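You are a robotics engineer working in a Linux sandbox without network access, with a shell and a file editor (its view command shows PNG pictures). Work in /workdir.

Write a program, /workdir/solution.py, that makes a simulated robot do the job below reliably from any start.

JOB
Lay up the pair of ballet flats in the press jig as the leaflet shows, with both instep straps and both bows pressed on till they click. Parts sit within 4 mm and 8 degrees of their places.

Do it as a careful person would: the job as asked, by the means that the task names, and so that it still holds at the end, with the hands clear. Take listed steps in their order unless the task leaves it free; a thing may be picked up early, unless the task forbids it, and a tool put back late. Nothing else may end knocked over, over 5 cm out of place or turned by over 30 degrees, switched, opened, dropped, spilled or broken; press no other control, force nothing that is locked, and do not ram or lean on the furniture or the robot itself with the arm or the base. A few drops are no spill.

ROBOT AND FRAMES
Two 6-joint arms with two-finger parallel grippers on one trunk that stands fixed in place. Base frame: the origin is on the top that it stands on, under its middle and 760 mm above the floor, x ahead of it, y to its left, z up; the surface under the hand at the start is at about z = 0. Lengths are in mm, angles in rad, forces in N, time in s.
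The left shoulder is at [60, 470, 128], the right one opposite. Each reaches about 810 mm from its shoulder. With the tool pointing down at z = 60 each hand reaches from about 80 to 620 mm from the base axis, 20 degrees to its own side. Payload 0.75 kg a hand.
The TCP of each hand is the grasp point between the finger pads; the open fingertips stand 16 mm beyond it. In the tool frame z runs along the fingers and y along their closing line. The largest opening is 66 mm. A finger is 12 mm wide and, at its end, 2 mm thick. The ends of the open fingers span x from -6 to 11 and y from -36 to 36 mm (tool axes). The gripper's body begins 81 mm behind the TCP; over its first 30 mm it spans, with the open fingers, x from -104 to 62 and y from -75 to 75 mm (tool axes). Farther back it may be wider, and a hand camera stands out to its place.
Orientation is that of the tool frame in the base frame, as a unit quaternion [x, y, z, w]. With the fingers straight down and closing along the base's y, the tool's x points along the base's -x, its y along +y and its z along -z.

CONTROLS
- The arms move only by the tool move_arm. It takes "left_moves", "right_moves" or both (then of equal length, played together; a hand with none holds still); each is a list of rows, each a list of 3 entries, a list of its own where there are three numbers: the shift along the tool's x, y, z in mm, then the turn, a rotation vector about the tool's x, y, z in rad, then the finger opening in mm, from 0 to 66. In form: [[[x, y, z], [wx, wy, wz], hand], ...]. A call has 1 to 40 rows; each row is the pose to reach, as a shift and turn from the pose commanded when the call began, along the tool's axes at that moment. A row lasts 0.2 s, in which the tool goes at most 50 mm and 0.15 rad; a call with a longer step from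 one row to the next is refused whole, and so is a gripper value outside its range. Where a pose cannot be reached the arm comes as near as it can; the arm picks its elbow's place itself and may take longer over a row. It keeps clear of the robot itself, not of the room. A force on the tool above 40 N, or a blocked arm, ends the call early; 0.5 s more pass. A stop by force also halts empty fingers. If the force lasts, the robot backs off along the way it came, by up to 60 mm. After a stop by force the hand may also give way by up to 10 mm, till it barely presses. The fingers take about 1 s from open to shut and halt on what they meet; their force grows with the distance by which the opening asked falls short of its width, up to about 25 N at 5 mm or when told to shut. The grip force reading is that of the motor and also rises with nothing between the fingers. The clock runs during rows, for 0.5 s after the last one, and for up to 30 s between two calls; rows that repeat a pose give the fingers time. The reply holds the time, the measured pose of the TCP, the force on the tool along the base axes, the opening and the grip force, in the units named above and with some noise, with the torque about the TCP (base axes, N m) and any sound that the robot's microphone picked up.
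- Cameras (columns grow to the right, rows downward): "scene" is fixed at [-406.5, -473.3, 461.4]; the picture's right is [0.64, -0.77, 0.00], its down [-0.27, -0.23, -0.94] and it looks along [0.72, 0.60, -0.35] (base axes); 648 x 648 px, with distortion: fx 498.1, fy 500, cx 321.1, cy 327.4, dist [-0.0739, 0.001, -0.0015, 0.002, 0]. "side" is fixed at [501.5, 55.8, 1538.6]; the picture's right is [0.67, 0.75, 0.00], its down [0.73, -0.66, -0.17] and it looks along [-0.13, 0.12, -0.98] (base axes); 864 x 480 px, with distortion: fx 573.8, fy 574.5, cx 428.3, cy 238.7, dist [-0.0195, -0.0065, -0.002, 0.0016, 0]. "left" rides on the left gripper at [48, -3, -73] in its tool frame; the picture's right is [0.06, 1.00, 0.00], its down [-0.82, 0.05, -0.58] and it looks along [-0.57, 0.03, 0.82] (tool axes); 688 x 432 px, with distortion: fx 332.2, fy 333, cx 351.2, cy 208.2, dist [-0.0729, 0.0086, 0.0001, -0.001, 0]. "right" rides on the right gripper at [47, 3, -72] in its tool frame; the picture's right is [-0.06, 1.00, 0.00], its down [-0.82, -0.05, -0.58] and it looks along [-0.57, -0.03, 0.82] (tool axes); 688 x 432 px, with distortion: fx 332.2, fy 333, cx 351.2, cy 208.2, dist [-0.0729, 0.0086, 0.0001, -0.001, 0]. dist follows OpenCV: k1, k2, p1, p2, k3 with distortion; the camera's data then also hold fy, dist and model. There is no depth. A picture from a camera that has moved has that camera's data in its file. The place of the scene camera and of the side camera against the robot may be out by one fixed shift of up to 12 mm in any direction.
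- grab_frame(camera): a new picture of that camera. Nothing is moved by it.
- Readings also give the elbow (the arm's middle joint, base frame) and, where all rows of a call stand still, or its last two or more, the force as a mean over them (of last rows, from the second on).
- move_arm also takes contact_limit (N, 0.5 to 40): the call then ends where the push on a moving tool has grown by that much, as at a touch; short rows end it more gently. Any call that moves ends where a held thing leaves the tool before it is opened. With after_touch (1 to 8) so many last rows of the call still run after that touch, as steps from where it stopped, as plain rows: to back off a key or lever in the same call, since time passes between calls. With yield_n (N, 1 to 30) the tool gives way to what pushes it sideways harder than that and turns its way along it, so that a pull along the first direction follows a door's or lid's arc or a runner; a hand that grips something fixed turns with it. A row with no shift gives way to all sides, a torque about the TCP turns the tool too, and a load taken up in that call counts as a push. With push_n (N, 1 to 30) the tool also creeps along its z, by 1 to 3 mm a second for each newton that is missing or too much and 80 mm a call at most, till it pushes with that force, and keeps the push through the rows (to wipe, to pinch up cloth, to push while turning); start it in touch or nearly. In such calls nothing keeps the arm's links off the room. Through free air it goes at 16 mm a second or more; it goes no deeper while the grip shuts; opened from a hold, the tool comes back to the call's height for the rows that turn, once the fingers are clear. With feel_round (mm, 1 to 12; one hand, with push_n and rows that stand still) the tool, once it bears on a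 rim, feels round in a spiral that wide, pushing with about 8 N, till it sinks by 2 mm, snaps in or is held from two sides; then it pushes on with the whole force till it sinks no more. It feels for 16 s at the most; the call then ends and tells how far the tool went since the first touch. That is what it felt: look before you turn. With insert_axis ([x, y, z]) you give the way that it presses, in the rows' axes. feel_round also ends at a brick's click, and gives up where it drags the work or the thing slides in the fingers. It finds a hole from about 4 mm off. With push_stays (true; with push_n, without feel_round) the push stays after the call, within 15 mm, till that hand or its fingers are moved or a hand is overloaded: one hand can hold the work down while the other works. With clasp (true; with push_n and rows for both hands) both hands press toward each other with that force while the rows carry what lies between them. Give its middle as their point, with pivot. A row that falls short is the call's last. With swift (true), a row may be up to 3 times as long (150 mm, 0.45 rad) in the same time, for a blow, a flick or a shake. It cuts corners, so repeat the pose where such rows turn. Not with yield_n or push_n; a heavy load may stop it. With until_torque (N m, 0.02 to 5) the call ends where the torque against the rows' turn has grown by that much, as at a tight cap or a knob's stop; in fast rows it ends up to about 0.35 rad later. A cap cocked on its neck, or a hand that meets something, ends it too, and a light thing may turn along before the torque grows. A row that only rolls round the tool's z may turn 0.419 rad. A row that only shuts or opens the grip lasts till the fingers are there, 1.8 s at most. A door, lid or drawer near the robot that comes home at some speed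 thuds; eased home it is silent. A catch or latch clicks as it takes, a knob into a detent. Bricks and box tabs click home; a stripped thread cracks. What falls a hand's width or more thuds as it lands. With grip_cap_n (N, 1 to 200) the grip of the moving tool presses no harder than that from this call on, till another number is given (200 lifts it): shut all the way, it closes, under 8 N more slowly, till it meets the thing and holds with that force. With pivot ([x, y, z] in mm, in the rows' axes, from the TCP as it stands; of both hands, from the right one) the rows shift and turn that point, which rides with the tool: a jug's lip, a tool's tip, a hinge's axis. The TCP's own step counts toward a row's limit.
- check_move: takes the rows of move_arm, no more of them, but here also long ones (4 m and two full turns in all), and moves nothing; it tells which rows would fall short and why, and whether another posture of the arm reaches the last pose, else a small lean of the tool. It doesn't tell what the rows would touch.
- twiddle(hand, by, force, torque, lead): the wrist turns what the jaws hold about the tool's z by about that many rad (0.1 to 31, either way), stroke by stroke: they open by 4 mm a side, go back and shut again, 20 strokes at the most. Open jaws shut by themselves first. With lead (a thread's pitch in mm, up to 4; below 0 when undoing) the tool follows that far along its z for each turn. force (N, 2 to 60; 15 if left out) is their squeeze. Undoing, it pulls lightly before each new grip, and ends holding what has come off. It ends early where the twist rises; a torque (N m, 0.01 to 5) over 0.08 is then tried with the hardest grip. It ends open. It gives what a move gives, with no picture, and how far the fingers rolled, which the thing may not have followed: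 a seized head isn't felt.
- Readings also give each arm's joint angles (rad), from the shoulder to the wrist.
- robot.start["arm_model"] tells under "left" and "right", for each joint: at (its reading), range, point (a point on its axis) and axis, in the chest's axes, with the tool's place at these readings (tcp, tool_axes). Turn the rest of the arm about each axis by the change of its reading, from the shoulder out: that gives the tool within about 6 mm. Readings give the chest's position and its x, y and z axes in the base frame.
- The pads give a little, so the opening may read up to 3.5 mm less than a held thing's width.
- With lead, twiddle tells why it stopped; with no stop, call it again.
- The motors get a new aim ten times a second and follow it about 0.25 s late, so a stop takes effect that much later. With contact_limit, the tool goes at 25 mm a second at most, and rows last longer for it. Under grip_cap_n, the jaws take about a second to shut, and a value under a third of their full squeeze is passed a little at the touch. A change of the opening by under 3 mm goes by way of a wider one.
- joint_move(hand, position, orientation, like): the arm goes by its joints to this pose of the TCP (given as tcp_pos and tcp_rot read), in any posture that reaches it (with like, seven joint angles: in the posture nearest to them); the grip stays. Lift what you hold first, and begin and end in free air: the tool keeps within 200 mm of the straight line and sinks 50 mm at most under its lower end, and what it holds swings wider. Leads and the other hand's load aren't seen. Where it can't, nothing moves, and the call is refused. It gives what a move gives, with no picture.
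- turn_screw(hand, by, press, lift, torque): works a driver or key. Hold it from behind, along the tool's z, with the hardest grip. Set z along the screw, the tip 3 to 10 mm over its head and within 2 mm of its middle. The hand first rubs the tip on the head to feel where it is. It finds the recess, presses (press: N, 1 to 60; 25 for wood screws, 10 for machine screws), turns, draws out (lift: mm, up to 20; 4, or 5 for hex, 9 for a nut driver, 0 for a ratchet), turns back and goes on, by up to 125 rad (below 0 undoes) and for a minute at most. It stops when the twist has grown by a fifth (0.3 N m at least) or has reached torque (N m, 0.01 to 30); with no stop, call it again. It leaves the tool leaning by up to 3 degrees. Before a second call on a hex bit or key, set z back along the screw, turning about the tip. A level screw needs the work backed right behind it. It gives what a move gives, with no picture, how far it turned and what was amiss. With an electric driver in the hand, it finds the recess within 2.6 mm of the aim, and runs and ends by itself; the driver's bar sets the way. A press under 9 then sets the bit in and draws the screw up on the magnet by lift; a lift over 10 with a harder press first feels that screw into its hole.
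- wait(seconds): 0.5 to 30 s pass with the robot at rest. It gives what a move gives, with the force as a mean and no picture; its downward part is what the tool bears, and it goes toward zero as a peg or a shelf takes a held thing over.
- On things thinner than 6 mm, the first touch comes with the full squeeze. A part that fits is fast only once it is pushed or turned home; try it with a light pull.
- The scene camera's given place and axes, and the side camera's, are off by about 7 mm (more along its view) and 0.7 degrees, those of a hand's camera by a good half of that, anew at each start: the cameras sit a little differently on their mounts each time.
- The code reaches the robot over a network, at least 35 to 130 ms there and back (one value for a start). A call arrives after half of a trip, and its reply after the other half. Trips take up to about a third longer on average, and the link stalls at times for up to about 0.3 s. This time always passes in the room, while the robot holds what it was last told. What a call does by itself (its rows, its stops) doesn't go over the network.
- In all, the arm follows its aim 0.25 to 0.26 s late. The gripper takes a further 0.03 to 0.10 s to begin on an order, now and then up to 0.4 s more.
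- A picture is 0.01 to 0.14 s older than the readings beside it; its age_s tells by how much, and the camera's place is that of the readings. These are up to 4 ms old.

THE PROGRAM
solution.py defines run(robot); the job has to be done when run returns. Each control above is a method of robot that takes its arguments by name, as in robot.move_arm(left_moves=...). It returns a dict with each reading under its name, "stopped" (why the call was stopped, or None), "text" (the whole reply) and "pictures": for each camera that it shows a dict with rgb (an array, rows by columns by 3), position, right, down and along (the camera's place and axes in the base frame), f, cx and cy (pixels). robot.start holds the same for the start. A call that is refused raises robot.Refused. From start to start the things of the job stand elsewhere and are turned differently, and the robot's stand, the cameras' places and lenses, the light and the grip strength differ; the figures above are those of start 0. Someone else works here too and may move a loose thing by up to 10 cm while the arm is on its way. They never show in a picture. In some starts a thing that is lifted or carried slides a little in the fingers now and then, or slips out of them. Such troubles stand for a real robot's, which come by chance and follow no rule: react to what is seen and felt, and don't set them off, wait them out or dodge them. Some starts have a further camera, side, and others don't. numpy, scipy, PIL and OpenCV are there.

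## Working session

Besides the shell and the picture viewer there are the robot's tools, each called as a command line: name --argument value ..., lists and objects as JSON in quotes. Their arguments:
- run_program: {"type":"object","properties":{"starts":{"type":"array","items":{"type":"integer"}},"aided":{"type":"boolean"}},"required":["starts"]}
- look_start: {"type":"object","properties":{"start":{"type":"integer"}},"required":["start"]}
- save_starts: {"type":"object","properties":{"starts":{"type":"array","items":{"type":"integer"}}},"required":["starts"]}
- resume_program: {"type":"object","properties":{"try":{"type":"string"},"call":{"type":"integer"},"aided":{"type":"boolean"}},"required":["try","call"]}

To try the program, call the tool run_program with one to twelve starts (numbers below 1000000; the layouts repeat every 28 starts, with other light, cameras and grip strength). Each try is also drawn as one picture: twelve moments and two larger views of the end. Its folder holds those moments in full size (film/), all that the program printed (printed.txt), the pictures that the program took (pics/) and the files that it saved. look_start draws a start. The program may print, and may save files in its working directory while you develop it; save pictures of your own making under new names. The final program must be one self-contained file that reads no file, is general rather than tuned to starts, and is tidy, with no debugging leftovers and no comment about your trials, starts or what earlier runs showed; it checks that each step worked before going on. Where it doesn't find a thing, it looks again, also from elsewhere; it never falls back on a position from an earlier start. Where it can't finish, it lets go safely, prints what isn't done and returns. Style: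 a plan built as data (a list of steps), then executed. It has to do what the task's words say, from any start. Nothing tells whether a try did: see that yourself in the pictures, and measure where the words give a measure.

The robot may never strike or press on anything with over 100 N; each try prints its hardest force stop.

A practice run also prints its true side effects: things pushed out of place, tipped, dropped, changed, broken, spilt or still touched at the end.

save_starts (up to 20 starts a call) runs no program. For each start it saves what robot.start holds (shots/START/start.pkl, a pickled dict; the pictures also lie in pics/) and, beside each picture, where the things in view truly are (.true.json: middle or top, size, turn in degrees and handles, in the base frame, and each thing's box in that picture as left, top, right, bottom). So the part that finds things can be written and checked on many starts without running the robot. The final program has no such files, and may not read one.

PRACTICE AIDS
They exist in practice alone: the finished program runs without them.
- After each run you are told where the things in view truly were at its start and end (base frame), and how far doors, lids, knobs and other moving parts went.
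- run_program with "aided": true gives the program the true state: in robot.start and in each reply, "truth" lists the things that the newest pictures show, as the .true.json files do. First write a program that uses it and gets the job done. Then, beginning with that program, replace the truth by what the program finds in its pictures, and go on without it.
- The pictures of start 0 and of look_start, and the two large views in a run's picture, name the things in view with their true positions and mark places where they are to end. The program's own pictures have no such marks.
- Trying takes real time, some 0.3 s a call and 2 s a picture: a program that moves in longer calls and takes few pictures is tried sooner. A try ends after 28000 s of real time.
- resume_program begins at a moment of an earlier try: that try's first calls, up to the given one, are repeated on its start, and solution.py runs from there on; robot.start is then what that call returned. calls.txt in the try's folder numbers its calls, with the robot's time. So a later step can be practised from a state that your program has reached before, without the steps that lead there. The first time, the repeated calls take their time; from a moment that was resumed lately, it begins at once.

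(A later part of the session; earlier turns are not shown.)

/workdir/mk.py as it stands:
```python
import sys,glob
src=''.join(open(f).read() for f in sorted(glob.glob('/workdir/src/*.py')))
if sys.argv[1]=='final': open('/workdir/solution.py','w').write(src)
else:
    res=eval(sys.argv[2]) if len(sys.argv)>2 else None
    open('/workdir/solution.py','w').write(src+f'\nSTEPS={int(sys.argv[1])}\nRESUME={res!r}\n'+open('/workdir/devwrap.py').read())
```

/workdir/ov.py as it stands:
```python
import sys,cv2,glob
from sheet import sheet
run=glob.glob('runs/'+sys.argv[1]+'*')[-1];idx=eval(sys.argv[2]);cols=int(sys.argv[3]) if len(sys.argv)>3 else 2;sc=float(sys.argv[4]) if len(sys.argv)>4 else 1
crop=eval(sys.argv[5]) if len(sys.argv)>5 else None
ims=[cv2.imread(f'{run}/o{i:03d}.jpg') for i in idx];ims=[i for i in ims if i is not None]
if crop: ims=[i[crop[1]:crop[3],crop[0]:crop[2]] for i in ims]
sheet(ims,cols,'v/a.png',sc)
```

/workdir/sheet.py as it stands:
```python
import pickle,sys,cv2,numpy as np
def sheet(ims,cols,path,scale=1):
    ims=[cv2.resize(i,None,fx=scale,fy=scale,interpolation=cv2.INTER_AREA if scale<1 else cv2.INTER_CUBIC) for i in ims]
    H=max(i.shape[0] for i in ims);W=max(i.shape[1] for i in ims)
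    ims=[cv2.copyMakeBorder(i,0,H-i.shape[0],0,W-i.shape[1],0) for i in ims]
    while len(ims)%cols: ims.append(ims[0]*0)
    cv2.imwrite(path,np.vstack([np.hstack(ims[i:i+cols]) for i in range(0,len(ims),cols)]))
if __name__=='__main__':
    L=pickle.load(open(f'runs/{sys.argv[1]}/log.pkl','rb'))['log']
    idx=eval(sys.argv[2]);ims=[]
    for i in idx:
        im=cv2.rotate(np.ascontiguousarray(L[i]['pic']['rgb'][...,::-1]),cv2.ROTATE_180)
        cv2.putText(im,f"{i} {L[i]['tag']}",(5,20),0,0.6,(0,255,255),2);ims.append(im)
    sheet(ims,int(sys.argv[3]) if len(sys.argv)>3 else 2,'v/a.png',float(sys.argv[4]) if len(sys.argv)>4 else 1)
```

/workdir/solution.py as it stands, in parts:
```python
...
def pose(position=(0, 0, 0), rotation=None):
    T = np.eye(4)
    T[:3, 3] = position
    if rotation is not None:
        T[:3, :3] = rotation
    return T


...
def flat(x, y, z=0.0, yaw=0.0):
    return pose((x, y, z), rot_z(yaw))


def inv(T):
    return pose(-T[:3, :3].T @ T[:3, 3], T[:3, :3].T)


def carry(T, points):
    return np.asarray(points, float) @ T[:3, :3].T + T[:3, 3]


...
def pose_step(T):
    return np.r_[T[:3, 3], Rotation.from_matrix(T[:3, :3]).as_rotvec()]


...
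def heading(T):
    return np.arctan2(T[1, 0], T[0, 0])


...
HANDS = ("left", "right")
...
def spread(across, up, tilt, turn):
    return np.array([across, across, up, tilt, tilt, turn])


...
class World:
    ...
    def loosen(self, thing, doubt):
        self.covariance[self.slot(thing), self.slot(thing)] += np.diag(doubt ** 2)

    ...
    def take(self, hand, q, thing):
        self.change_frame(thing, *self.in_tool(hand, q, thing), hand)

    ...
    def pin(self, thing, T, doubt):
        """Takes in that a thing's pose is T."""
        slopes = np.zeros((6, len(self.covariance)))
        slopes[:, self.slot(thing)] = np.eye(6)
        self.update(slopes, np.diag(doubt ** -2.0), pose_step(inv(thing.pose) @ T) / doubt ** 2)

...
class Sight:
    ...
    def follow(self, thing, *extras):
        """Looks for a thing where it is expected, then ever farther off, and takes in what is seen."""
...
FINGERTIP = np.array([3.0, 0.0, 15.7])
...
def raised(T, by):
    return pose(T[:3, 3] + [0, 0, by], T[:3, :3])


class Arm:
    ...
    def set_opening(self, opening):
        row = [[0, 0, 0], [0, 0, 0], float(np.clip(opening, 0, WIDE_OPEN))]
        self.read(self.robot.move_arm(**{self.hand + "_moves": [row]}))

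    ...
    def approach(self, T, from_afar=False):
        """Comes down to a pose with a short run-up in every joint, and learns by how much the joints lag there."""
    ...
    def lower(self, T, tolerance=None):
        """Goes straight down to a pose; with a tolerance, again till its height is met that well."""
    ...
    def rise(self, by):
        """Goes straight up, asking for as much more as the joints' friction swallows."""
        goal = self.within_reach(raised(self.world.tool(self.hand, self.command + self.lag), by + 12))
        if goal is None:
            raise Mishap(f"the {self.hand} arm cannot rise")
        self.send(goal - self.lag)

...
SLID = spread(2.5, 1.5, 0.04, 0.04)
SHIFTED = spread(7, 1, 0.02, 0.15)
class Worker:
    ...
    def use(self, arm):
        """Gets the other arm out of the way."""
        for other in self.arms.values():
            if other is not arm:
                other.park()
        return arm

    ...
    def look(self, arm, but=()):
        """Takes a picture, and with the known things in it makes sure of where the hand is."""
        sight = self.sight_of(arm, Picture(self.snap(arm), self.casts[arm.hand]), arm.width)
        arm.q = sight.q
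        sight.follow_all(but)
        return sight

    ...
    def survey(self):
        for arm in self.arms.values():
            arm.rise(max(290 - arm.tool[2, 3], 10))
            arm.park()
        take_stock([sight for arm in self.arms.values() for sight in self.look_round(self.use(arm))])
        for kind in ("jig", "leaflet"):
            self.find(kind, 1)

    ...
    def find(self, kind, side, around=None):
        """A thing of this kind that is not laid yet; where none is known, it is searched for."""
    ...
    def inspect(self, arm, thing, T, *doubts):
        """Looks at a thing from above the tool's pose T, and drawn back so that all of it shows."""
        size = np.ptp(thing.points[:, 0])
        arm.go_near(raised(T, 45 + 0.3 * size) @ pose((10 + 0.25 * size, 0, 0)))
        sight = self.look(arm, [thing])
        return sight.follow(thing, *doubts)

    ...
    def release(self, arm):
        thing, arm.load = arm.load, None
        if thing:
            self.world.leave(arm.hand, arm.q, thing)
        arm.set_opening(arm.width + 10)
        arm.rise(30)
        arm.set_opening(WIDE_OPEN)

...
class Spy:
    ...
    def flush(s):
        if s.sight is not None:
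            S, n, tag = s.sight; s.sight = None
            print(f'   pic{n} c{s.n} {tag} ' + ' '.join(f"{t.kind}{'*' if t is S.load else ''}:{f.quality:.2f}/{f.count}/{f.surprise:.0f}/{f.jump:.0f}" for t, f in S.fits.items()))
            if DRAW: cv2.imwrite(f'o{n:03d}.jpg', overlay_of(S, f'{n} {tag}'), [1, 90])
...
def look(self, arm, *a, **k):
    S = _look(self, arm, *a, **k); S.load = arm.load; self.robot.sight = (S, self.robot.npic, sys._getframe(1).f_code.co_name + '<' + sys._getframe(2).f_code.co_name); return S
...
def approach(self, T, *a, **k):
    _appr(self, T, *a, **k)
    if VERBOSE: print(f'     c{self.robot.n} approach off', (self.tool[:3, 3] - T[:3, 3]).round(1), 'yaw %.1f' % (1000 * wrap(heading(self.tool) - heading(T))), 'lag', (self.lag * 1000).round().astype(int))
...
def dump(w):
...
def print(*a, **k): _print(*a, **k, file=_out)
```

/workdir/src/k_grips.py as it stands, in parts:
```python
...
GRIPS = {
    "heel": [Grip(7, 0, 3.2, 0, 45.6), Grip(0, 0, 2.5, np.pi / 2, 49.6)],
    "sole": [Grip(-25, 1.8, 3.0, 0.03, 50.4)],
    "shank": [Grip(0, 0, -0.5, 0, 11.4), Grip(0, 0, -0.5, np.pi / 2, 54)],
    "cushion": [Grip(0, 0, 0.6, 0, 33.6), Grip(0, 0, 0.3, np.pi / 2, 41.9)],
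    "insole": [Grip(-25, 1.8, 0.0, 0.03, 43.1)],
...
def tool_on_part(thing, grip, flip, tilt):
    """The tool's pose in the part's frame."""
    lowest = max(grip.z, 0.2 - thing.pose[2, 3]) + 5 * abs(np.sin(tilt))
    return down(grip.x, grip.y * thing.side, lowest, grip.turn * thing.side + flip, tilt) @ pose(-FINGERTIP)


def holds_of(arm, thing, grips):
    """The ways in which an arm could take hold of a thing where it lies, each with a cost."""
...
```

```bash
cd /workdir; cat > lg.sh <<'E'
# lg.sh run from-pattern lines
f=$(ls -d runs/$1* | tail -1)/log.txt
awk -v p="$2" '$0~p{f=1} f' $f | sed -e 's/look_with_load/lwl/; s/np.float64//g; s/the commanded pose is now the measured one//g' | cut -c1-${4:-190} | head -${3:-80}
E
chmod +x lg.sh; ./lg.sh 011_start32 "STEP sole 1" 100
```

```text
STEP sole 1 call 114 real 146 cpu 21
   pic35 c117 inspect<pick insole:0.80/188/4/4 tray:0.88/152/3/3 gel:0.98/75/0/0 strap:0.98/71/0/0 heel:0.90/56/3/3 sole:0.83/198/1/1
     c120 approach off [ 0.2 -0.3  1.2] yaw -5.8 lag [ 2  3 -1  0  4  1]
   pic36 c121 pick<lay insole:0.86/70/3/3 tray:0.98/50/1/1 bow:0.88/27/1/1 sole:0.89/187/1/1
     c124 approach off [ 0.6  0.2 -0.4] yaw 1.2 lag [ 1  5 -1 -1  3  1]
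     c125 open 62 -> 62.5 moved [-0.  -0.3 -0.2] F3
     c126 l lower    tip [282.  253.    4.8] off [0.3 0.6 1.3] lag [-2 -1  1  2  2 -1] F4 w62.5
     c128 l lower    tip [282.1 252.8   4.1] off [0.4 0.4 1.6] lag [-3  1 -3  3  8 -3] F4 w62.5
     c129 open 0 -> 50.2 moved [-0.4  0.1 -1.2] F3
   pic37 c132 lwl<put jig:0.83/105/1/1 heel:0.00/0/0/0 heel:0.95/118/1/1 sole*:0.86/199/0/0
     c135 approach off [-1.2  0.6 -1.6] yaw 4.1 lag [2 5 3 1 1 6]
   pic38 c136 lwl<put jig:0.72/89/2/2 heel:0.00/0/0/0 sole*:0.86/200/0/0
     c139 approach off [ 0.5 -0.  -0.2] yaw -2.2 lag [0 7 0 3 4 2]
     c142 approach off [ 0.4 -0.1 -0.3] yaw -0.4 lag [ 1  8 -1  1  4  3]
     c143 l lower    tip [299.9  51.   22.3] off [0.3 0.2 1. ] lag [ 1  5  1 -2  3  3] F3 w50.2
   pic39 c144 put<lay jig:0.81/111/1/1 heel:0.00/0/0/0 sole*:0.87/198/0/0
     c145 open 60 -> 60.1 moved [-0.1 -0.  -1.1] F2
     c147 open 66 -> 66.1 moved [0.  0.1 0.5] F0
laid sole 1 True ((0.553945494779952), (0.01119421063609416)) [ 0.12  0.36 -0.14 -0.    0.   -0.  ]
   pic40 c149 inspect<lay jig:0.82/230/3/3 heel:0.00/0/0/0 heel:0.80/105/2/2 sole:0.90/194/0/0
   TRUE sole [319.0, 52.0, 25.0] yaw -90.0 tilt 0 [18.0, 32.0] est [324.5  49.3  17.9] -0.4 0.1
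STEP sole -1 call 149 real 182 cpu 22
   pic41 c152 inspect<pick insole:0.93/95/3/3 upper:0.79/91/1/1 tray:0.98/84/1/1 strap:0.98/65/1/1 bow:0.85/35/2/2 sole:0.88/201/2/2
     c155 approach off [1.1 1.5 1.7] yaw 2.2 lag [-1  2 -1  5  2 -2]
   pic42 c156 pick<lay upper:0.82/61/1/1 insole:0.93/53/0/0 tray:0.96/67/1/1 sole:0.89/185/1/1
     c159 approach off [-0.5  0.1  0.4] yaw -1.0 lag [ 2  1 -1  2  4  3]
     c160 open 62 -> 62.7 moved [ 0.1 -0.6 -0.7] F2
     c161 r lower    tip [ 185.  -255.4    4.3] off [ 0.4 -0.   0.5] lag [ 3 -2  0 -1  3  6] F4 w62.7
     c162 open 0 -> 50.5 moved [-0.  -0.1 -0.5] F6
   pic43 c166 lwl<put jig:0.77/51/0/0 upper:0.81/223/1/1 sole:0.80/92/1/1 heel:0.00/0/0/0 strap:0.97/59/1/1 sole*:0.86/192/1/1
     c169 approach off [-0.1 -1.5 -2.8] yaw -4.8 lag [-1  6  1  6  6  3]
   pic44 c170 lwl<put jig:0.86/58/1/1 upper:0.75/211/1/1 heel:0.00/0/0/0 strap:0.97/41/0/0 sole*:0.88/192/0/0
     c173 approach off [-0.  -0.  -2.1] yaw 3.7 lag [0 9 1 3 5 3]
     c174 r lower    tip [300.4 -55.5  24.7] off [0.7 0.8 3.2] lag [ 1  6 -6 -1 11  2] F4 w50.5
   pic45 c175 put<lay jig:0.73/90/6/6 heel:0.00/0/0/0 strap:1.00/28/0/0 sole*:0.85/192/11/11
     c179 approach off [-0.5  0.4  1.6] yaw 3.1 lag [ 2  8 -2  2  9  3]
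   pic46 c180 lwl<put jig:0.82/59/1/1 upper:0.76/217/1/1 heel:0.00/0/0/0 strap:0.99/33/0/0 sole*:0.86/207/21/2967
     c183 approach off [ 0.9 -0.6 -1.2] yaw 2.4 lag [ 0  8  2  2  4 -1]
     c186 approach off [-0.   0.1 -0.8] yaw -6.0 lag [0 8 4 2 1 3]
     c189 approach off [0.7 0.5 1. ] yaw 3.7 lag [ 0 10 -3  2  7  0]
     c192 approach off [-0.7  0.  -0.3] yaw 2.1 lag [ 0 10 -1  3  6 -1]
     c195 approach off [ 0.3 -0.3  0.1] yaw -8.2 lag [ 0  9 -1  2  6  5]
     c198 approach off [-0.1  0.2  0.2] yaw 3.9 lag [ 1 10 -3  1  8  3]
     c199 r lower    tip [299.3 -55.9  24.4] off [0.5 0.4 1.6] lag [ 1 10 -8  0 13 -3] F3 w50.1
   pic47 c200 put<lay jig:0.79/95/4/4 heel:0.00/0/0/0 sole*:0.86/207/0/0
     c204 approach off [ 0.4 -0.3 -0.1] yaw -0.3 lag [-1 10 -2  2  6  2]
   pic48 c205 lwl<put jig:0.77/67/0/0 upper:0.73/205/0/0 heel:0.00/0/0/0 sole*:0.88/206/3/368
     c208 approach off [0.3 0.2 0.8] yaw -1.8 lag [ 0  8 -1  1  5  4]
     c211 approach off [-0.6 -0.9 -1.2] yaw 0.4 lag [-1  7  4  2  2  2]
     c214 approach off [ 0.5  0.2 -0.4] yaw 2.0 lag [-1  9  1  1  3  1]
     c217 approach off [-0.9  0.1 -1.5] yaw 0.1 lag [ 0 10  3  2  2  1]
     c220 approach off [ 0.3 -0.  -0.1] yaw -4.0 lag [ 0 10  3  1  1  4]
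     c221 r lower    tip [299.5 -55.8  26.5] off [0.9 0.3 3.3] lag [ 0  5  0 -2  4  7] F3 w50.1
   pic49 c222 put<lay jig:0.79/96/2/2 upper:0.70/183/2/2 heel:0.00/0/0/0 sole*:0.87/207/0/0
     c223 open 60 -> 60.2 moved [ 0.1  0.2 -0.4] F2
     c225 open 66 -> 66.0 moved [ 0.6 -0.1  1.6] F-5
laid sole -1 True ((1.2785853025474232), (0.5339895954928183)) [ 0.87 -0.18 -0.09 -0.01  0.   -0.01]
   pic50 c227 inspect<lay jig:0.78/189/2/2 sole:0.87/83/1/1 heel:0.00/0/0/0 upper:0.78/148/1/1 strap:0.97/52/0/0 sole:0.89/196/1/1
   TRUE sole [319.0, -52.0, 25.0] yaw -90.0 tilt 0 [18.0, 32.0] est [324.8 -54.2  17.9] -0.6 0.4
STEP shank 1 call 227 real 263 cpu 24
   pic51 c230 inspect<pick tray:0.95/53/1/1 insole:0.87/36/3/3 strap:0.95/96/0/0 cushion:0.95/40/0/0 bow:0.72/60/1/1 shank:0.95/105/2/2
     c233 approach off [ 0.5 -1.   1.9] yaw 2.6 lag [ 4  3 -2  2  5  8]
   pic52 c234 pick<lay tray:0.88/46/0/0 strap:0.95/125/0/0 bow:0.80/80/3/3 shank:0.85/159/4/4
     c237 approach off [-0.2  1.1 -0.8] yaw -6.4 lag [1 3 1 2 2 1]
     c240 approach off [ 0.  -0.6  0.1] yaw 1.7 lag [ 2  4 -1  2  4  4]
     c241 open 23 -> 23.2 moved [-0.2  0.8 -0.5] F3
     c242 l lower    tip [368.8 428.2  16.3] off [0.4 0.  0.9] lag [ 5  3 -3 -4  6 11] F4 w23.2
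     c244 l lower    tip [369.5 428.8  15.5] off [1.  0.7 0.8] lag [ 1  2 -1  0  1  2] F4 w23.2
     c245 open 0 -> 10.4 moved [-0.4  0.  -0.4] F2
   pic53 c248 lwl<put jig:0.87/89/2/2 sole:0.87/92/1/1 sole:0.90/97/1/1 shank*:0.95/115/4/4
     c251 approach off [ 1.2  0.9 -1.6] yaw -0.7 lag [ 0  7 -1  1  3  1]
   pic54 c252 lwl<put jig:0.86/59/2/2 sole:0.90/79/1/1 shank*:0.94/114/2/2
     c255 approach off [-0.9 -0.1 -0.6] yaw -1.4 lag [ 1  8 -1  1  5  1]
     c258 approach off [-0.  -0.1  0.5] yaw 0.6 lag [ 2  6  1 -1  2  3]
     c259 l lower    tip [307.3  50.4  26.5] off [ 0.3 -0.2  1.3] lag [ 2  4  1 -4  2  4] F4 w10.4
   pic55 c260 put<lay jig:0.86/58/3/3 sole:0.87/98/1/1 shank*:0.94/116/2/2
     c261 open 20 -> 20.3 moved [-0.   0.3 -1.4] F2
     c263 open 66 -> 66.0 moved [ 0.5 -0.7  2.3] F-4
laid shank 1 False ((0.37029045233529745), (0.06613839521451269)) [ 0.14 -0.34  0.06 -0.    0.    0.  ]
   pic56 c265 inspect<lay sole:0.89/199/1/1 jig:0.80/116/4/4 sole:0.85/78/1/1 shank:0.00/0/0/0
   TRUE shank [300.0, 52.0, 23.0] yaw -90.0 tilt 0 [21.0, 25.0] est [306.1  49.6  21.2] -0.4 0.3
STEP shank -1 call 265 real 303 cpu 25
   pic57 c268 inspect<pick tray:0.93/165/1/1 insole:0.78/187/3/3 cushion:0.84/81/3/3 gel:0.99/46/1/1 bow:0.87/51/2/2 shank:0.93/97/0/0
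     c271 approach off [2.2 1.1 3. ] yaw -0.1 lag [ 7  2 -3 -2  5 13]
   pic58 c272 pick<lay tray:0.79/150/1/1 insole:0.76/178/1/1 cushion:0.95/104/2/2 gel:0.98/56/0/0 bow:0.78/28/1/1 shank:0.84/142/2/2
     c275 approach off [-0.8 -1.1  0.1] yaw -0.2 lag [ 2 -1 -1  0  5  7]
     c278 approach off [ 0.1  0.1 -0.7] yaw 3.9 lag [1 0 0 1 2 2]
     c279 open 23 -> 23.7 moved [-0.3 -0.4 -0.4] F3
     c280 r lower    tip [ 245.4 -449.7   15.8] off [ 0.5 -0.4  0.6] lag [ -5   2  -4   6   7 -12] F5 w23.7
     c281 open 0 -> 10.4 moved [-0.2  0.1 -0.4] F4
   pic59 c284 lwl<put jig:0.85/91/1/1 upper:0.85/270/2/2 sole:0.90/106/0/0 sole:0.79/115/0/0 shank:0.00/0/0/0 shank*:0.94/102/1/1
     c287 approach off [-0.4 -0.9 -2.9] yaw -2.2 lag [0 5 2 3 3 3]
   pic60 c288 lwl<put jig:0.89/66/2/2 sole:0.83/91/0/0 upper:0.72/245/2/2 shank:0.00/0/0/0 shank*:0.86/99/2/2
     c291 approach off [-0.4  0.3 -1.9] yaw 2.2 lag [1 9 0 3 4 2]
     c292 r lower    tip [305.7 -53.5  27.5] off [-0.4  0.6  2.4] lag [ 3  6 -4  1  9  1] F5 w10.4
   pic61 c293 put<lay jig:0.87/65/2/2 sole:0.83/102/1/1 upper:0.70/191/1/1 shank:0.00/0/0/0 shank*:0.91/102/1/1
     c294 open 20 -> 20.3 moved [ 0.6 -0.3 -1.8] F3
     c296 open 66 -> 66.1 moved [ 0.4 -0.2  2.6] F-4
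laid shank -1 False ((0.3160236174512304), (0.1283699999880628)) [-0.2   0.18  0.06 -0.    0.    0.  ]
   pic62 c298 inspect<lay sole:0.89/211/1/1 jig:0.76/111/4/4 sole:0.75/83/1/1 upper:0.87/228/3/3 strap:0.97/57/0/0 shank:0.00/0/0/0
```

```bash
cd /workdir; ./lg.sh 011_start37 "STEP heel 1" 45; echo; ./lg.sh 011_start34 "STEP heel 1" 50
```

```text
STEP heel 1 call 47 real 69 cpu 19
   pic21 c50 inspect<pick bow:0.71/86/2/2 tray:0.94/32/5/5 heel:0.87/141/2/2
     c53 approach off [-0.1 -0.1 -1.4] yaw -2.5 lag [ 0  8  0  4  5 -2]
   pic22 c54 pick<relay bow:0.66/84/3/3 heel:0.90/199/1/1
     c57 approach off [ 0.  -0.7  0.7] yaw 1.6 lag [2 7 0 2 4 2]
     c58 open 62 -> 62.2 moved [ 0.   0.4 -0.3] F3
     c59 l lower    tip [534.6 356.    4.9] off [0.8 0.4 0.3] lag [ 4  7 -3 -9  3  6] F2 w62.2
     c60 open 0 -> 48.6 moved [-0.  -0.1 -0.5] F4
   pic23 c64 lwl<put upper:0.66/166/1/1 sole:0.70/38/0/0 heel*:1.00/186/3/3
     c67 approach off [-0.5 -0.7  1.4] yaw 4.9 lag [ 1 -1  1  5  2  3]
   pic24 c68 lwl<put heel*:0.99/185/0/0
     c71 approach off [-0.3 -0.4  0.1] yaw -2.3 lag [ 2  2 -2  5  4  2]
     c72 l lower    tip [ 69.  246.7   6. ] off [-0.4 -0.2  1.2] lag [ 2 -2 -4  9  9 -9] F14 w48.6
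   pic25 c73 put<relay heel*:0.88/186/0/0
     c77 approach off [ 0.  -0.1 -0.3] yaw -2.8 lag [ 1  3 -3  6  5 -2]
   pic26 c78 lwl<put heel*:0.98/186/0/0
     c81 approach off [-0.2 -0.3  0.2] yaw -0.2 lag [ 2  2 -2  5  4  0]
     c82 l lower    tip [ 69.  247.5   6.1] off [-0.5  0.5  1.2] lag [  3  -4  -1   9   6 -12] F8 w48.6
   pic27 c83 put<relay heel*:0.87/187/0/0
     c87 approach off [ 0.  -0.3  0.2] yaw 3.3 lag [ 1  3 -4  7  5  0]
   pic28 c88 lwl<put heel*:0.99/185/0/0
     c91 approach off [ 0.5  0.6 -0.4] yaw -3.0 lag [ 0  2 -1  5  3 -1]
     c94 approach off [-0.4 -0.2  0. ] yaw 1.5 lag [ 1  1 -1  5  1  0]
     c97 approach off [-0.2  0.5  0.2] yaw 1.3 lag [ 1 -1  0  7  1  1]
     c98 l lower    tip [ 70.1 246.5   6.2] off [ 0.6 -0.6  1.3] lag [ 0 -3 -3  5  7  0] F9 w48.6
   pic29 c99 put<relay heel*:0.88/185/0/0
     c103 approach off [ 0.7  0.4 -0.2] yaw -1.3 lag [-1  0  0  7  2 -3]
heel: the heel does not come to its place
     c104 open 59 -> 58.4 moved [ 0.6 -0.1 -1. ] F3
     c106 open 66 -> 65.6 moved [-1.1  0.7  0.3] F-5
   pic30 c108 inspect<pick upper:0.77/168/1/1 heel:0.67/139/9/132
     c111 approach off [ 0.7  0.7 -0.3] yaw -0.7 lag [-2  1  0  4  5 -2]
   pic31 c112 pick<lay upper:0.72/165/0/0 heel:0.60/189/10/10
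     c115 approach off [-0.5 -0.4 -0. ] yaw 2.6 lag [1 1 1 2 3 4]
     c116 open 58 -> 57.6 moved [-0.4  0.5 -0.7] F3
     c117 l lower    tip [ 74.9 244.5  16. ] off [ 0.1 -0.6  0.8] lag [ 3  1 -4 -1  9  5] F4 w57.6
     c119 l lower    tip [ 75.3 244.6  15.3] off [ 0.5 -0.4  0.9] lag [-1  1 -4  2 10 -4] F4 w57.6
     c120 open 0 -> 0.0 moved [ 0.2 -0.  -1.1] F3
heel: the fingers closed to 0 mm on the heel
     c121 open 10 -> 10.1 moved [-0.1  0.4 -0.1] F1
     c123 open 66 -> 65.3 moved [-0.3 -0.2  1.6] F-5
   pic32 c125 inspect<pick upper:0.72/175/0/0 heel:0.85/134/9/14
     c128 approach off [-0.3 -0.4  0.3] yaw -2.6 lag [ 1  3 -3  4  8  0]
   pic33 c129 pick<lay upper:0.71/117/0/0 heel:0.88/189/7/7
     c132 approach off [-0.3  0.3  0.4] yaw -1.8 lag [ 3  0 -1  2  6  2]

STEP heel 1 call 47 real 67 cpu 19
   pic21 c50 inspect<pick sole:0.88/167/2/2 upper:0.68/144/2/2 insole:0.93/125/0/0 bow:0.71/137/1/1 tray:0.98/67/1/1 heel:0.83/157/2/2
     c53 approach off [-0.4  1.1 -2.3] yaw 0.6 lag [0 7 5 0 1 3]
   pic22 c54 pick<lay sole:0.91/136/1/1 upper:0.62/127/1/1 bow:0.74/80/3/3 heel:0.77/222/1/1
     c57 approach off [ 0.7 -1.3  1.9] yaw -0.1 lag [0 7 0 3 5 2]
     c60 approach off [-0.6 -0.5  0.2] yaw 2.0 lag [1 7 0 1 6 6]
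     c61 open 58 -> 57.8 moved [-0.2  0.3 -0.6] F2
     c62 l lower    tip [455.  175.4   4.8] off [ 0.1 -0.9  0.5] lag [ 3 10 -7  0 12  2] F3 w57.8
     c63 open 0 -> 44.7 moved [ 0.2  0.6 -1.8] F2
   !! 66 joint_move stopped (left hand): the held thing left the tool;  ['stopped (left hand): the held thing left the tool; ']
heel: a move was stopped (stopped (left hand): the held thing left the tool; )
     c67 open 28 -> 28.1 moved [-0.9 -0.6  0.3] F-1
     c69 open 66 -> 65.9 moved [ 0.2 -0.3  1.5] F-4
   pic23 c72 inspect<pick jig:0.83/282/1/1 upper:0.72/192/20/20 sole:0.96/80/7/7 heel:0.32/151/4/273
   pic24 c74 find<lose jig:0.82/262/1/1 sole:0.87/154/0/0 upper:0.63/129/2/2 upper:0.79/112/1/1 tray:0.95/95/1/1
   pic25 c76 find<lose jig:0.89/286/2/2 tray:0.91/38/0/0 sole:0.89/27/0/0 bow:0.79/36/1/1 gel:0.91/16/1/1
   pic26 c78 find<lose upper:0.64/208/12/12 jig:0.82/245/2/2 sole:0.90/67/2/2 sole:0.73/117/0/0 upper:0.73/53/0/0
   pic27 c80 find<lose jig:0.84/259/1/1 upper:0.81/187/1/1 sole:0.85/166/0/0 upper:0.59/112/1/1 insole:0.94/123/2/2
   pic28 c82 find<lose jig:0.81/277/1/1 sole:0.94/156/0/0 tray:0.95/123/0/0 upper:0.88/148/1/1 insole:0.96/177/1/1
   REFUSED 83 joint_move it found no way there; nothing moved
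   pic29 c85 find<lose jig:0.67/196/3/3 upper:0.81/203/2/2 sole:0.88/167/0/0 tray:0.94/100/1/1 insole:0.93/157/1/1
   pic30 c87 find<lose jig:0.84/296/5/5 sole:0.87/95/0/0 insole:0.95/78/0/0 upper:0.79/49/0/0 tray:0.90/73/0/0
   pic31 c89 find<lose bow:0.73/94/1/1
   pic32 c91 find<lose bow:0.81/79/2/2
   pic33 c93 find<lose 
   pic34 c95 find<lose 
   pic35 c97 find<lose 
   pic36 c99 find<lose 
   pic37 c101 find<lose 
   pic38 c103 find<lose 
   pic39 c105 find<lose tray:0.93/32/0/0 shank:0.98/81/0/0
   pic40 c107 find<lose tray:0.94/102/1/1 sole:0.93/83/1/1 cushion:0.99/94/0/0 insole:0.97/74/2/2 shank:0.96/63/3/3
   pic41 c109 find<lose tray:0.95/109/0/0 sole:0.84/165/1/1 insole:0.96/220/0/0 upper:0.79/89/2/2 cushion:0.96/96/2/2
   pic42 c111 find<lose jig:0.79/217/1/1 sole:0.84/111/0/0 upper:0.84/172/0/0 upper:0.73/124/14/14 sole:0.67/118/1/1
   pic43 c113 find<lose heel:0.99/38/0/0 tray:0.00/0/0/0
   REFUSED 115 joint_move it found no way there; nothing moved
   pic44 c117 find<lose jig:0.69/244/3/3 sole:0.88/149/1/1 tray:0.99/113/1/1 upper:0.73/168/4/4 insole:0.89/149/5/5
   pic45 c119 find<lose jig:0.84/306/4/4 upper:0.72/94/1/1 sole:0.82/68/0/0 tray:0.97/64/0/0 insole:0.97/68/5/5
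   pic46 c121 find<lose 
   pic47 c123 find<lose bow:0.80/87/1/1 strap:0.81/34/0/0
   pic48 c125 find<lose bow:0.69/83/0/0 strap:0.85/35/0/0
   pic49 c127 find<lose 
   pic50 c129 find<lose 
   pic51 c131 find<lose 
   pic52 c133 find<lose 
   pic53 c135 find<lose 
   pic54 c137 find<lose tray:0.90/31/1/1 gel:0.99/47/0/0 cushion:0.98/51/0/0
   pic55 c139 find<lose sole:0.96/94/1/1 tray:0.86/87/1/1 insole:0.98/84/2/2 cushion:0.97/83/1/1 gel:0.94/45/0/0
   pic56 c141 find<lose sole:0.87/168/1/1 tray:0.87/114/0/0 insole:0.96/185/1/1 cushion:0.95/89/1/1 upper:0.77/170/3/3
   pic57 c143 find<lose jig:0.76/215/2/2 upper:0.84/210/1/1 sole:0.85/127/1/1 upper:0.72/167/2/2 sole:0.76/49/0/0
```

```bash
cd /workdir; ./lg.sh 011_start32 "STEP cushion 1" 45; python3 ov.py 011_start32 "[44,45,46,52,55,56,63,64,65]" 3 .9
```

```text
STEP cushion 1 call 298 real 338 cpu 26
   pic63 c301 inspect<pick insole:0.88/105/6/6 tray:0.97/101/0/0 strap:0.96/89/0/0 gel:0.97/38/0/0 bow:0.86/54/3/3 cushion:0.97/122/4/4
     c304 approach off [ 1.6 -1.   1.5] yaw 1.3 lag [ 4  5 -4 -1  3  6]
   pic64 c305 pick<lay tray:0.96/79/0/0 insole:0.90/58/1/1 bow:0.82/64/2/2 strap:0.96/42/0/0 cushion:0.94/177/6/6
     c308 approach off [-0.7  0.1  0.4] yaw -0.9 lag [ 3  1 -1  1  2  3]
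     c309 open 46 -> 46.3 moved [-0.3  0.6 -0.7] F2
     c310 l lower    tip [295.  428.2  16.7] off [0.1 0.6 0.2] lag [ 0 -1  0  3  0 -3] F3 w46.3
     c311 open 0 -> 2.5 moved [-0.4  1.4 -1.1] F2
cushion: the fingers closed to 2 mm on the cushion
     c312 open 12 -> 12.4 moved [-0.4 -0.  -0.3] F1
     c314 open 66 -> 65.9 moved [ 0.1 -0.3  0.5] F-0
   pic65 c316 inspect<pick insole:0.10/104/1/1 tray:0.25/109/1/1 strap:0.96/91/0/0 gel:0.16/41/1/1 bow:0.81/56/2/2 cushion:0.17/124/5/5
cushion: the cushion was not where it had been
   pic66 c318 find<lose tray:0.39/195/2/2 insole:0.13/228/1/1 gel:0.19/52/0/0 strap:0.88/56/0/0 bow:0.74/36/0/0
     c319 open 76 -> 65.9 moved [-0.1  0.3  0.2] F-4
     c321 open 66 -> 65.9 moved [-0.1  0.1  0.5] F-6
   pic67 c323 inspect<pick tray:0.39/69/0/0 insole:0.08/82/3/3 strap:0.98/90/1/1 gel:0.11/40/0/0 bow:0.80/53/1/1 cushion:0.82/113/27/88
     c326 approach off [ 0.  -0.  -0.3] yaw -2.7 lag [ 6  2 -1 -2  1  5]
   pic68 c327 pick<lay tray:0.60/28/0/0 bow:0.84/25/0/0 cushion:0.89/166/15/39
     c330 approach off [-0.5  1.1 -0.9] yaw 4.0 lag [ 2  4  0 -2  0  4]
     c333 approach off [ 0.5 -0.3  0.9] yaw 4.4 lag [ 1  2 -1  1  1  5]
     c336 approach off [-0.1  0.3  0.3] yaw -5.7 lag [ 0  1 -1  1  2  0]
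     c339 approach off [ 0.3 -0.3 -0.2] yaw -1.9 lag [ 2  3 -2  0  2  1]
     c340 open 46 -> 45.9 moved [-0.3  0.1 -0.2] F3
     c341 l lower    tip [298.2 454.5   7.3] off [0.1 0.4 0.5] lag [ 3  4 -6 -6  8 -2] F3 w45.9
     c342 open 0 -> 0.0 moved [ 0.1 -4.3  0. ] F8
cushion: the fingers closed to 0 mm on the cushion
     c343 open 10 -> 10.0 moved [-0.3  4.7 -0.2] F5
     c345 open 66 -> 65.9 moved [0.4 0.3 0.7] F-4
not done cushion 1
END call 346 real 379 cpu 27
```

View /workdir/v/a.png

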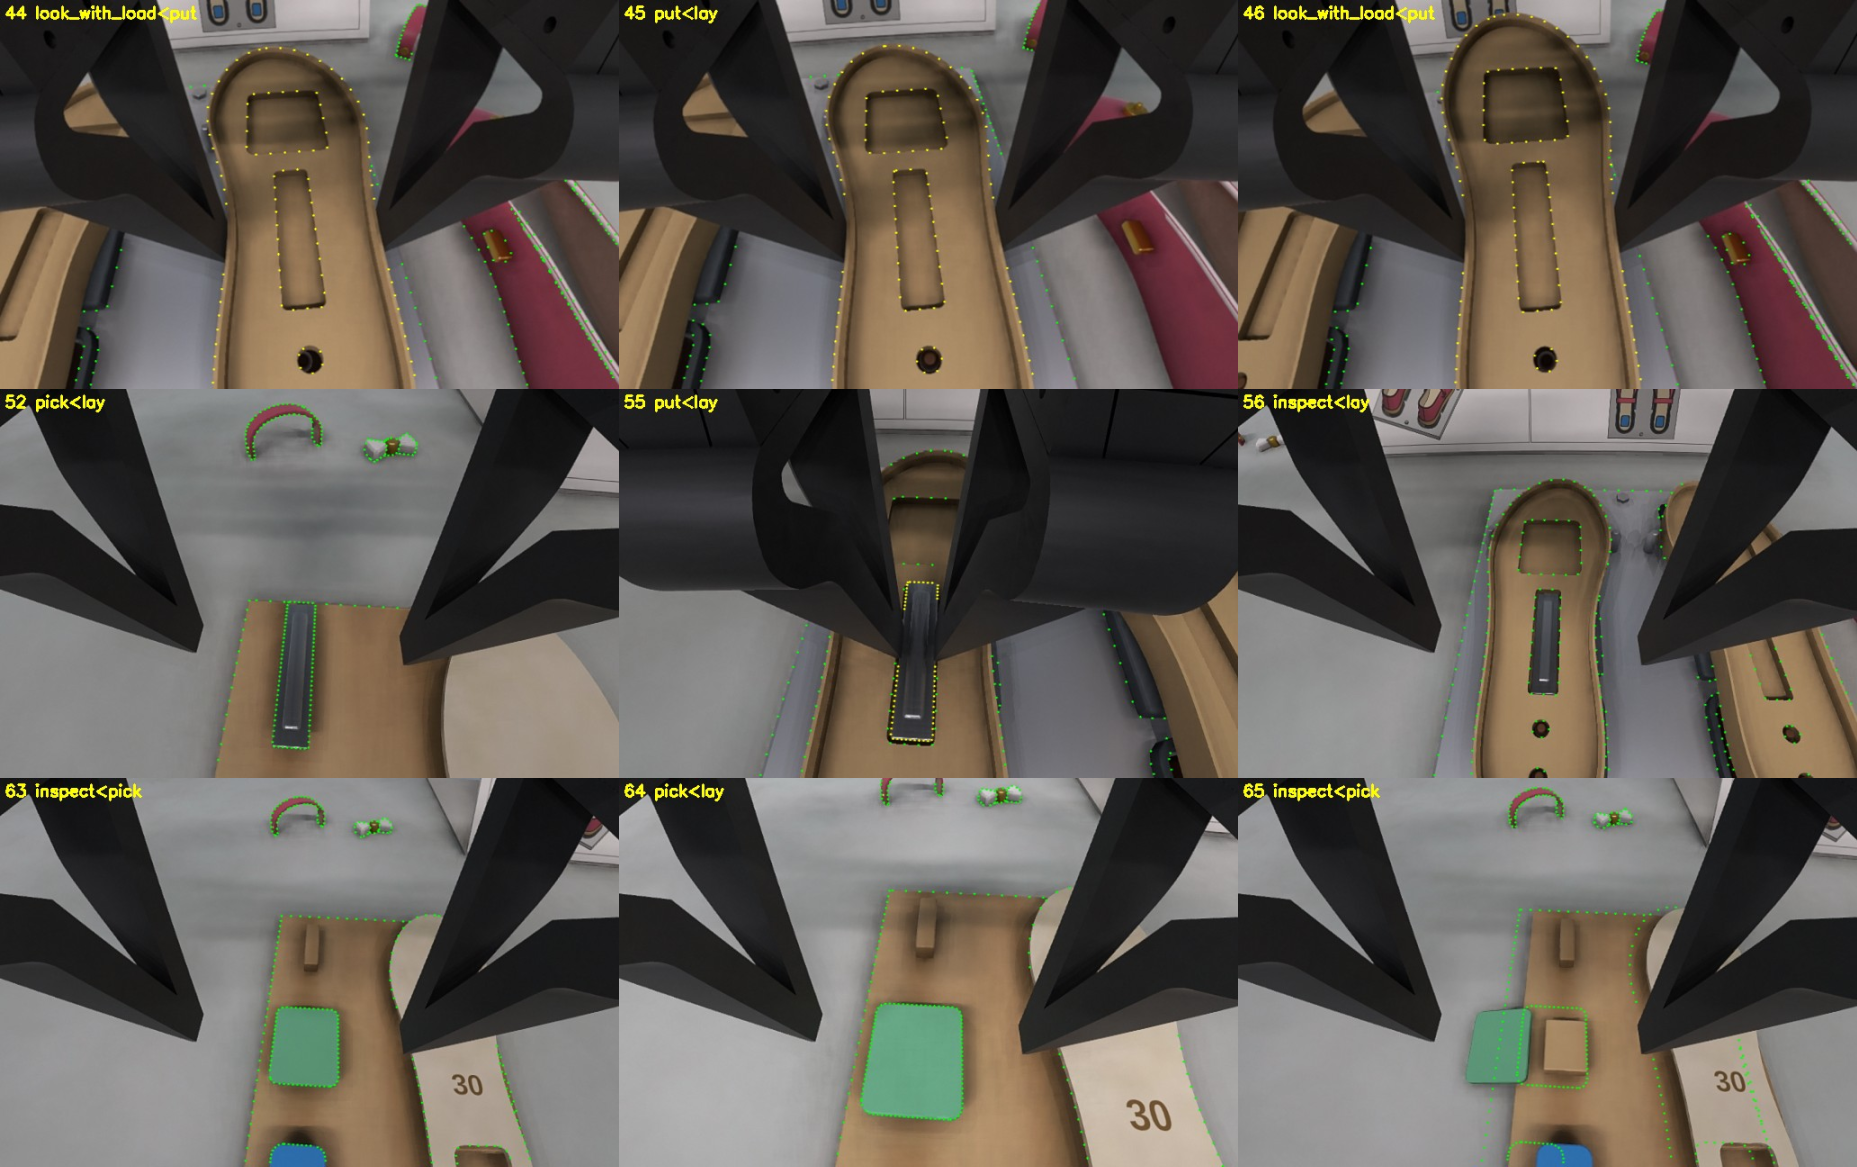

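```bash
cd /workdir; cat > x1.py <<'E'

def run(robot):
    global VERBOSE
    spy = Spy(robot); w = Worker(spy); snaps = {}
    try:
        w.survey(); snaps['x'] = dump(w); VERBOSE = False
        for side in (1, -1):
            for kind in ('cushion', 'insole', 'gel'):
                thing = w.find(kind, side)
                for h in {'cushion': (-4, -2.5, -1.2, 0, 1), 'insole': (-3, -1.5, -0.3), 'gel': (0, 1.5, 3)}[kind]:
                    grip = GRIPS[kind][0]._replace(z=h)
                    hold = min([x for a in w.arms.values() for x in holds_of(a, thing, [grip])], key=lambda x: x.cost); arm = w.use(hold.arm)
                    if not w.inspect(arm, thing, thing.pose @ hold.tool, SLID, SHIFTED): print('lost'); break
                    w.world.pin(thing, flat(*thing.pose[:2, 3], 15, heading(thing.pose)), spread(50, .1, .002, 1))
                    arm.approach(raised(thing.pose @ hold.tool, 18), from_afar=True)
                    w.look(arm); arm.approach(raised(thing.pose @ hold.tool, 18))
                    arm.set_opening(grip.width + 12)
                    arm.lower(raised(thing.pose @ hold.tool, 0.8), tolerance=0.7)
                    z0 = carry(arm.tool, FINGERTIP)[2]
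                    arm.set_opening(0); T0 = arm.tool
                    print('GRIP', kind, h, 'tip before %.1f after %.1f' % (z0 - 15, carry(arm.tool, FINGERTIP)[2] - 15), 'w', arm.width, 'dw %.1f' % (arm.width - grip.width))
                    if abs(arm.width - grip.width) > 5:
                        w.look(arm); arm.set_opening(50); arm.rise(40); arm.set_opening(66); break
                    w.world.take(arm.hand, arm.q, thing); arm.load = thing; P0 = thing.pose.copy()
                    w.world.loosen(thing, spread(2, 2, .08, .05))
                    try:
                        arm.rise(25); w.look(arm).follow(thing)
                        print('   in hand', (pose_step(inv(P0) @ thing.pose) * [1, 1, 1, 57, 57, 57]).round(1), 'w', arm.width)
                        arm.approach(raised(T0, 12)); arm.lower(raised(T0, 0.8))
                    except Mishap as m: print(m)
                    w.release(arm); w.world.loosen(thing, SLID)
            arm = w.arms['left' if side > 0 else 'right']
            heel = w.find('heel', side)
            hold = min(holds_of(arm, heel, GRIPS['heel'][:1]), key=lambda x: x.cost)
            w.inspect(arm, heel, heel.pose @ hold.tool); T = heel.pose @ hold.tool; T = raised(T, -carry(T, FINGERTIP)[2])
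            arm.approach(raised(T, 22), from_afar=True); w.look(arm); arm.approach(raised(T, 22))
            VERBOSE = True
            for d in (4, -2, -5): arm.lower(raised(T, d))
            w.look(arm); print('touch', carry(arm.tool, FINGERTIP)); VERBOSE = False
            arm.rise(40)
    except Exception: print(traceback.format_exc())
    finally:
        spy.flush(); pickle.dump(snaps, open('snaps.pkl', 'wb'))
        pickle.dump(dict(start=dict(robot.start, pictures={h: dict(robot.start['pictures'][h], rgb=None) for h in HANDS}), log=spy.log), open('calls.pkl', 'wb'))
E
python3 mk.py 18; cat x1.py >> solution.py; sed -i 's/lowest = max(grip.z, 0.2 - thing.pose\[2, 3\])/lowest = max(grip.z, 0.2 - thing.pose[2, 3])/' src/k_grips.py
```

```text
(no output)
```

run_program --starts '[32,35]' --aided true

```text
start 32: the program ran to its end; ended at 571 s after 552 calls; force stops 1, the hardest at 40 N; side effects: none; picture: runs/012_start32/film.png
truly, at the start (base frame, mm): low heel middle [322.0, 163.0, 7.0], turned 146.0 degrees; left cup sole middle [300.0, 254.0, 7.0], turned -88.0 degrees; steel shank middle [360.0, 430.0, 17.0], turned -90.0 degrees; forefoot cushion middle [287.0, 430.0, 17.0], turned -90.0 degrees; left insole middle [295.0, 350.0, 17.0], turned -90.0 degrees; gel heel pad middle [225.0, 430.0, 18.0], turned -90.0 degrees; left pink upper middle [142.0, 47.0, 22.0], turned -152.0 degrees; low heel middle [541.0, -336.0, 7.0], turned -38.0 degrees; right cup sole middle [205.0, -252.0, 7.0], turned -91.0 degrees; steel shank middle [241.0, -447.0, 17.0], turned -92.0 degrees; forefoot cushion middle [314.0, -450.0, 17.0], turned -92.0 degrees; right insole middle [299.0, -370.0, 17.0], turned -92.0 degrees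; gel heel pad middle [376.0, -452.0, 18.0], turned -92.0 degrees; right pink upper middle [305.0, -164.0, 22.0], turned -94.0 degrees; instep strap middle [537.0, 453.0, 15.0], turned -65.0 degrees; white bow middle [537.0, 374.0, 5.0], turned -69.0 degrees
truly, at the end (base frame, mm): low heel middle [322.0, 163.0, 7.0], turned 146.0 degrees; left cup sole middle [300.0, 254.0, 7.0], turned -88.0 degrees; steel shank middle [359.0, 429.0, 17.0], turned -90.0 degrees; forefoot cushion middle [292.0, 422.0, 17.0], turned -97.0 degrees; left insole middle [300.0, 349.0, 17.0], turned -90.0 degrees; gel heel pad middle [217.0, 447.0, 9.0], turned -83.0 degrees; left pink upper middle [142.0, 47.0, 22.0], turned -152.0 degrees; low heel middle [541.0, -336.0, 7.0], turned -38.0 degrees; right cup sole middle [205.0, -252.0, 7.0], turned -91.0 degrees; steel shank middle [241.0, -447.0, 17.0], turned -92.0 degrees; forefoot cushion middle [315.0, -435.0, 15.0], turned -92.0 degrees; right insole middle [301.0, -372.0, 17.0], turned -91.0 degrees; gel heel pad middle [376.0, -456.0, 18.0], turned -91.0 degrees; right pink upper middle [305.0, -164.0, 22.0], turned -94.0 degrees; instep strap middle [537.0, 453.0, 15.0], turned -65.0 degrees; white bow middle [537.0, 374.0, 5.0], turned -69.0 degrees

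start 35: the program ran to its end; ended at 536 s after 530 calls; force stops 0; side effects: none; picture: runs/012_start35/film.png
truly, at the start (base frame, mm): low heel middle [420.0, 263.0, 7.0], turned 47.0 degrees; left cup sole middle [236.0, 212.0, 7.0], turned -101.0 degrees; steel shank middle [385.0, 457.0, 17.0], turned -92.0 degrees; forefoot cushion middle [313.0, 459.0, 17.0], turned -92.0 degrees; left insole middle [318.0, 379.0, 17.0], turned -92.0 degrees; gel heel pad middle [251.0, 460.0, 18.0], turned -92.0 degrees; left pink upper middle [134.0, 20.0, 22.0], turned -173.0 degrees; low heel middle [376.0, -161.0, 7.0], turned -35.0 degrees; right cup sole middle [326.0, -266.0, 7.0], turned -91.0 degrees; steel shank middle [262.0, -470.0, 17.0], turned -79.0 degrees; forefoot cushion middle [334.0, -456.0, 17.0], turned -79.0 degrees; right insole middle [301.0, -381.0, 17.0], turned -79.0 degrees; gel heel pad middle [395.0, -444.0, 18.0], turned -79.0 degrees; right pink upper middle [104.0, -237.0, 22.0], turned -172.0 degrees; instep strap middle [443.0, 171.0, 15.0], turned -35.0 degrees; white bow middle [476.0, 392.0, 5.0], turned -95.0 degrees
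truly, at the end (base frame, mm): low heel middle [420.0, 263.0, 7.0], turned 47.0 degrees; left cup sole middle [236.0, 212.0, 7.0], turned -101.0 degrees; steel shank middle [386.0, 455.0, 17.0], turned -92.0 degrees; forefoot cushion middle [316.0, 498.0, 5.0], turned 86.0 degrees; left insole middle [320.0, 382.0, 17.0], turned -94.0 degrees; gel heel pad middle [216.0, 508.0, 3.0], turned 40.0 degrees; left pink upper middle [134.0, 20.0, 22.0], turned -173.0 degrees; low heel middle [376.0, -161.0, 7.0], turned -35.0 degrees; right cup sole middle [326.0, -266.0, 7.0], turned -91.0 degrees; steel shank middle [262.0, -467.0, 17.0], turned -76.0 degrees; forefoot cushion middle [333.0, -460.0, 17.0], turned -76.0 degrees; right insole middle [291.0, -379.0, 17.0], turned -77.0 degrees; gel heel pad middle [398.0, -447.0, 18.0], turned 59.0 degrees; right pink upper middle [104.0, -237.0, 22.0], turned -172.0 degrees; instep strap middle [443.0, 171.0, 15.0], turned -35.0 degrees; white bow middle [476.0, 392.0, 5.0], turned -95.0 degrees
```

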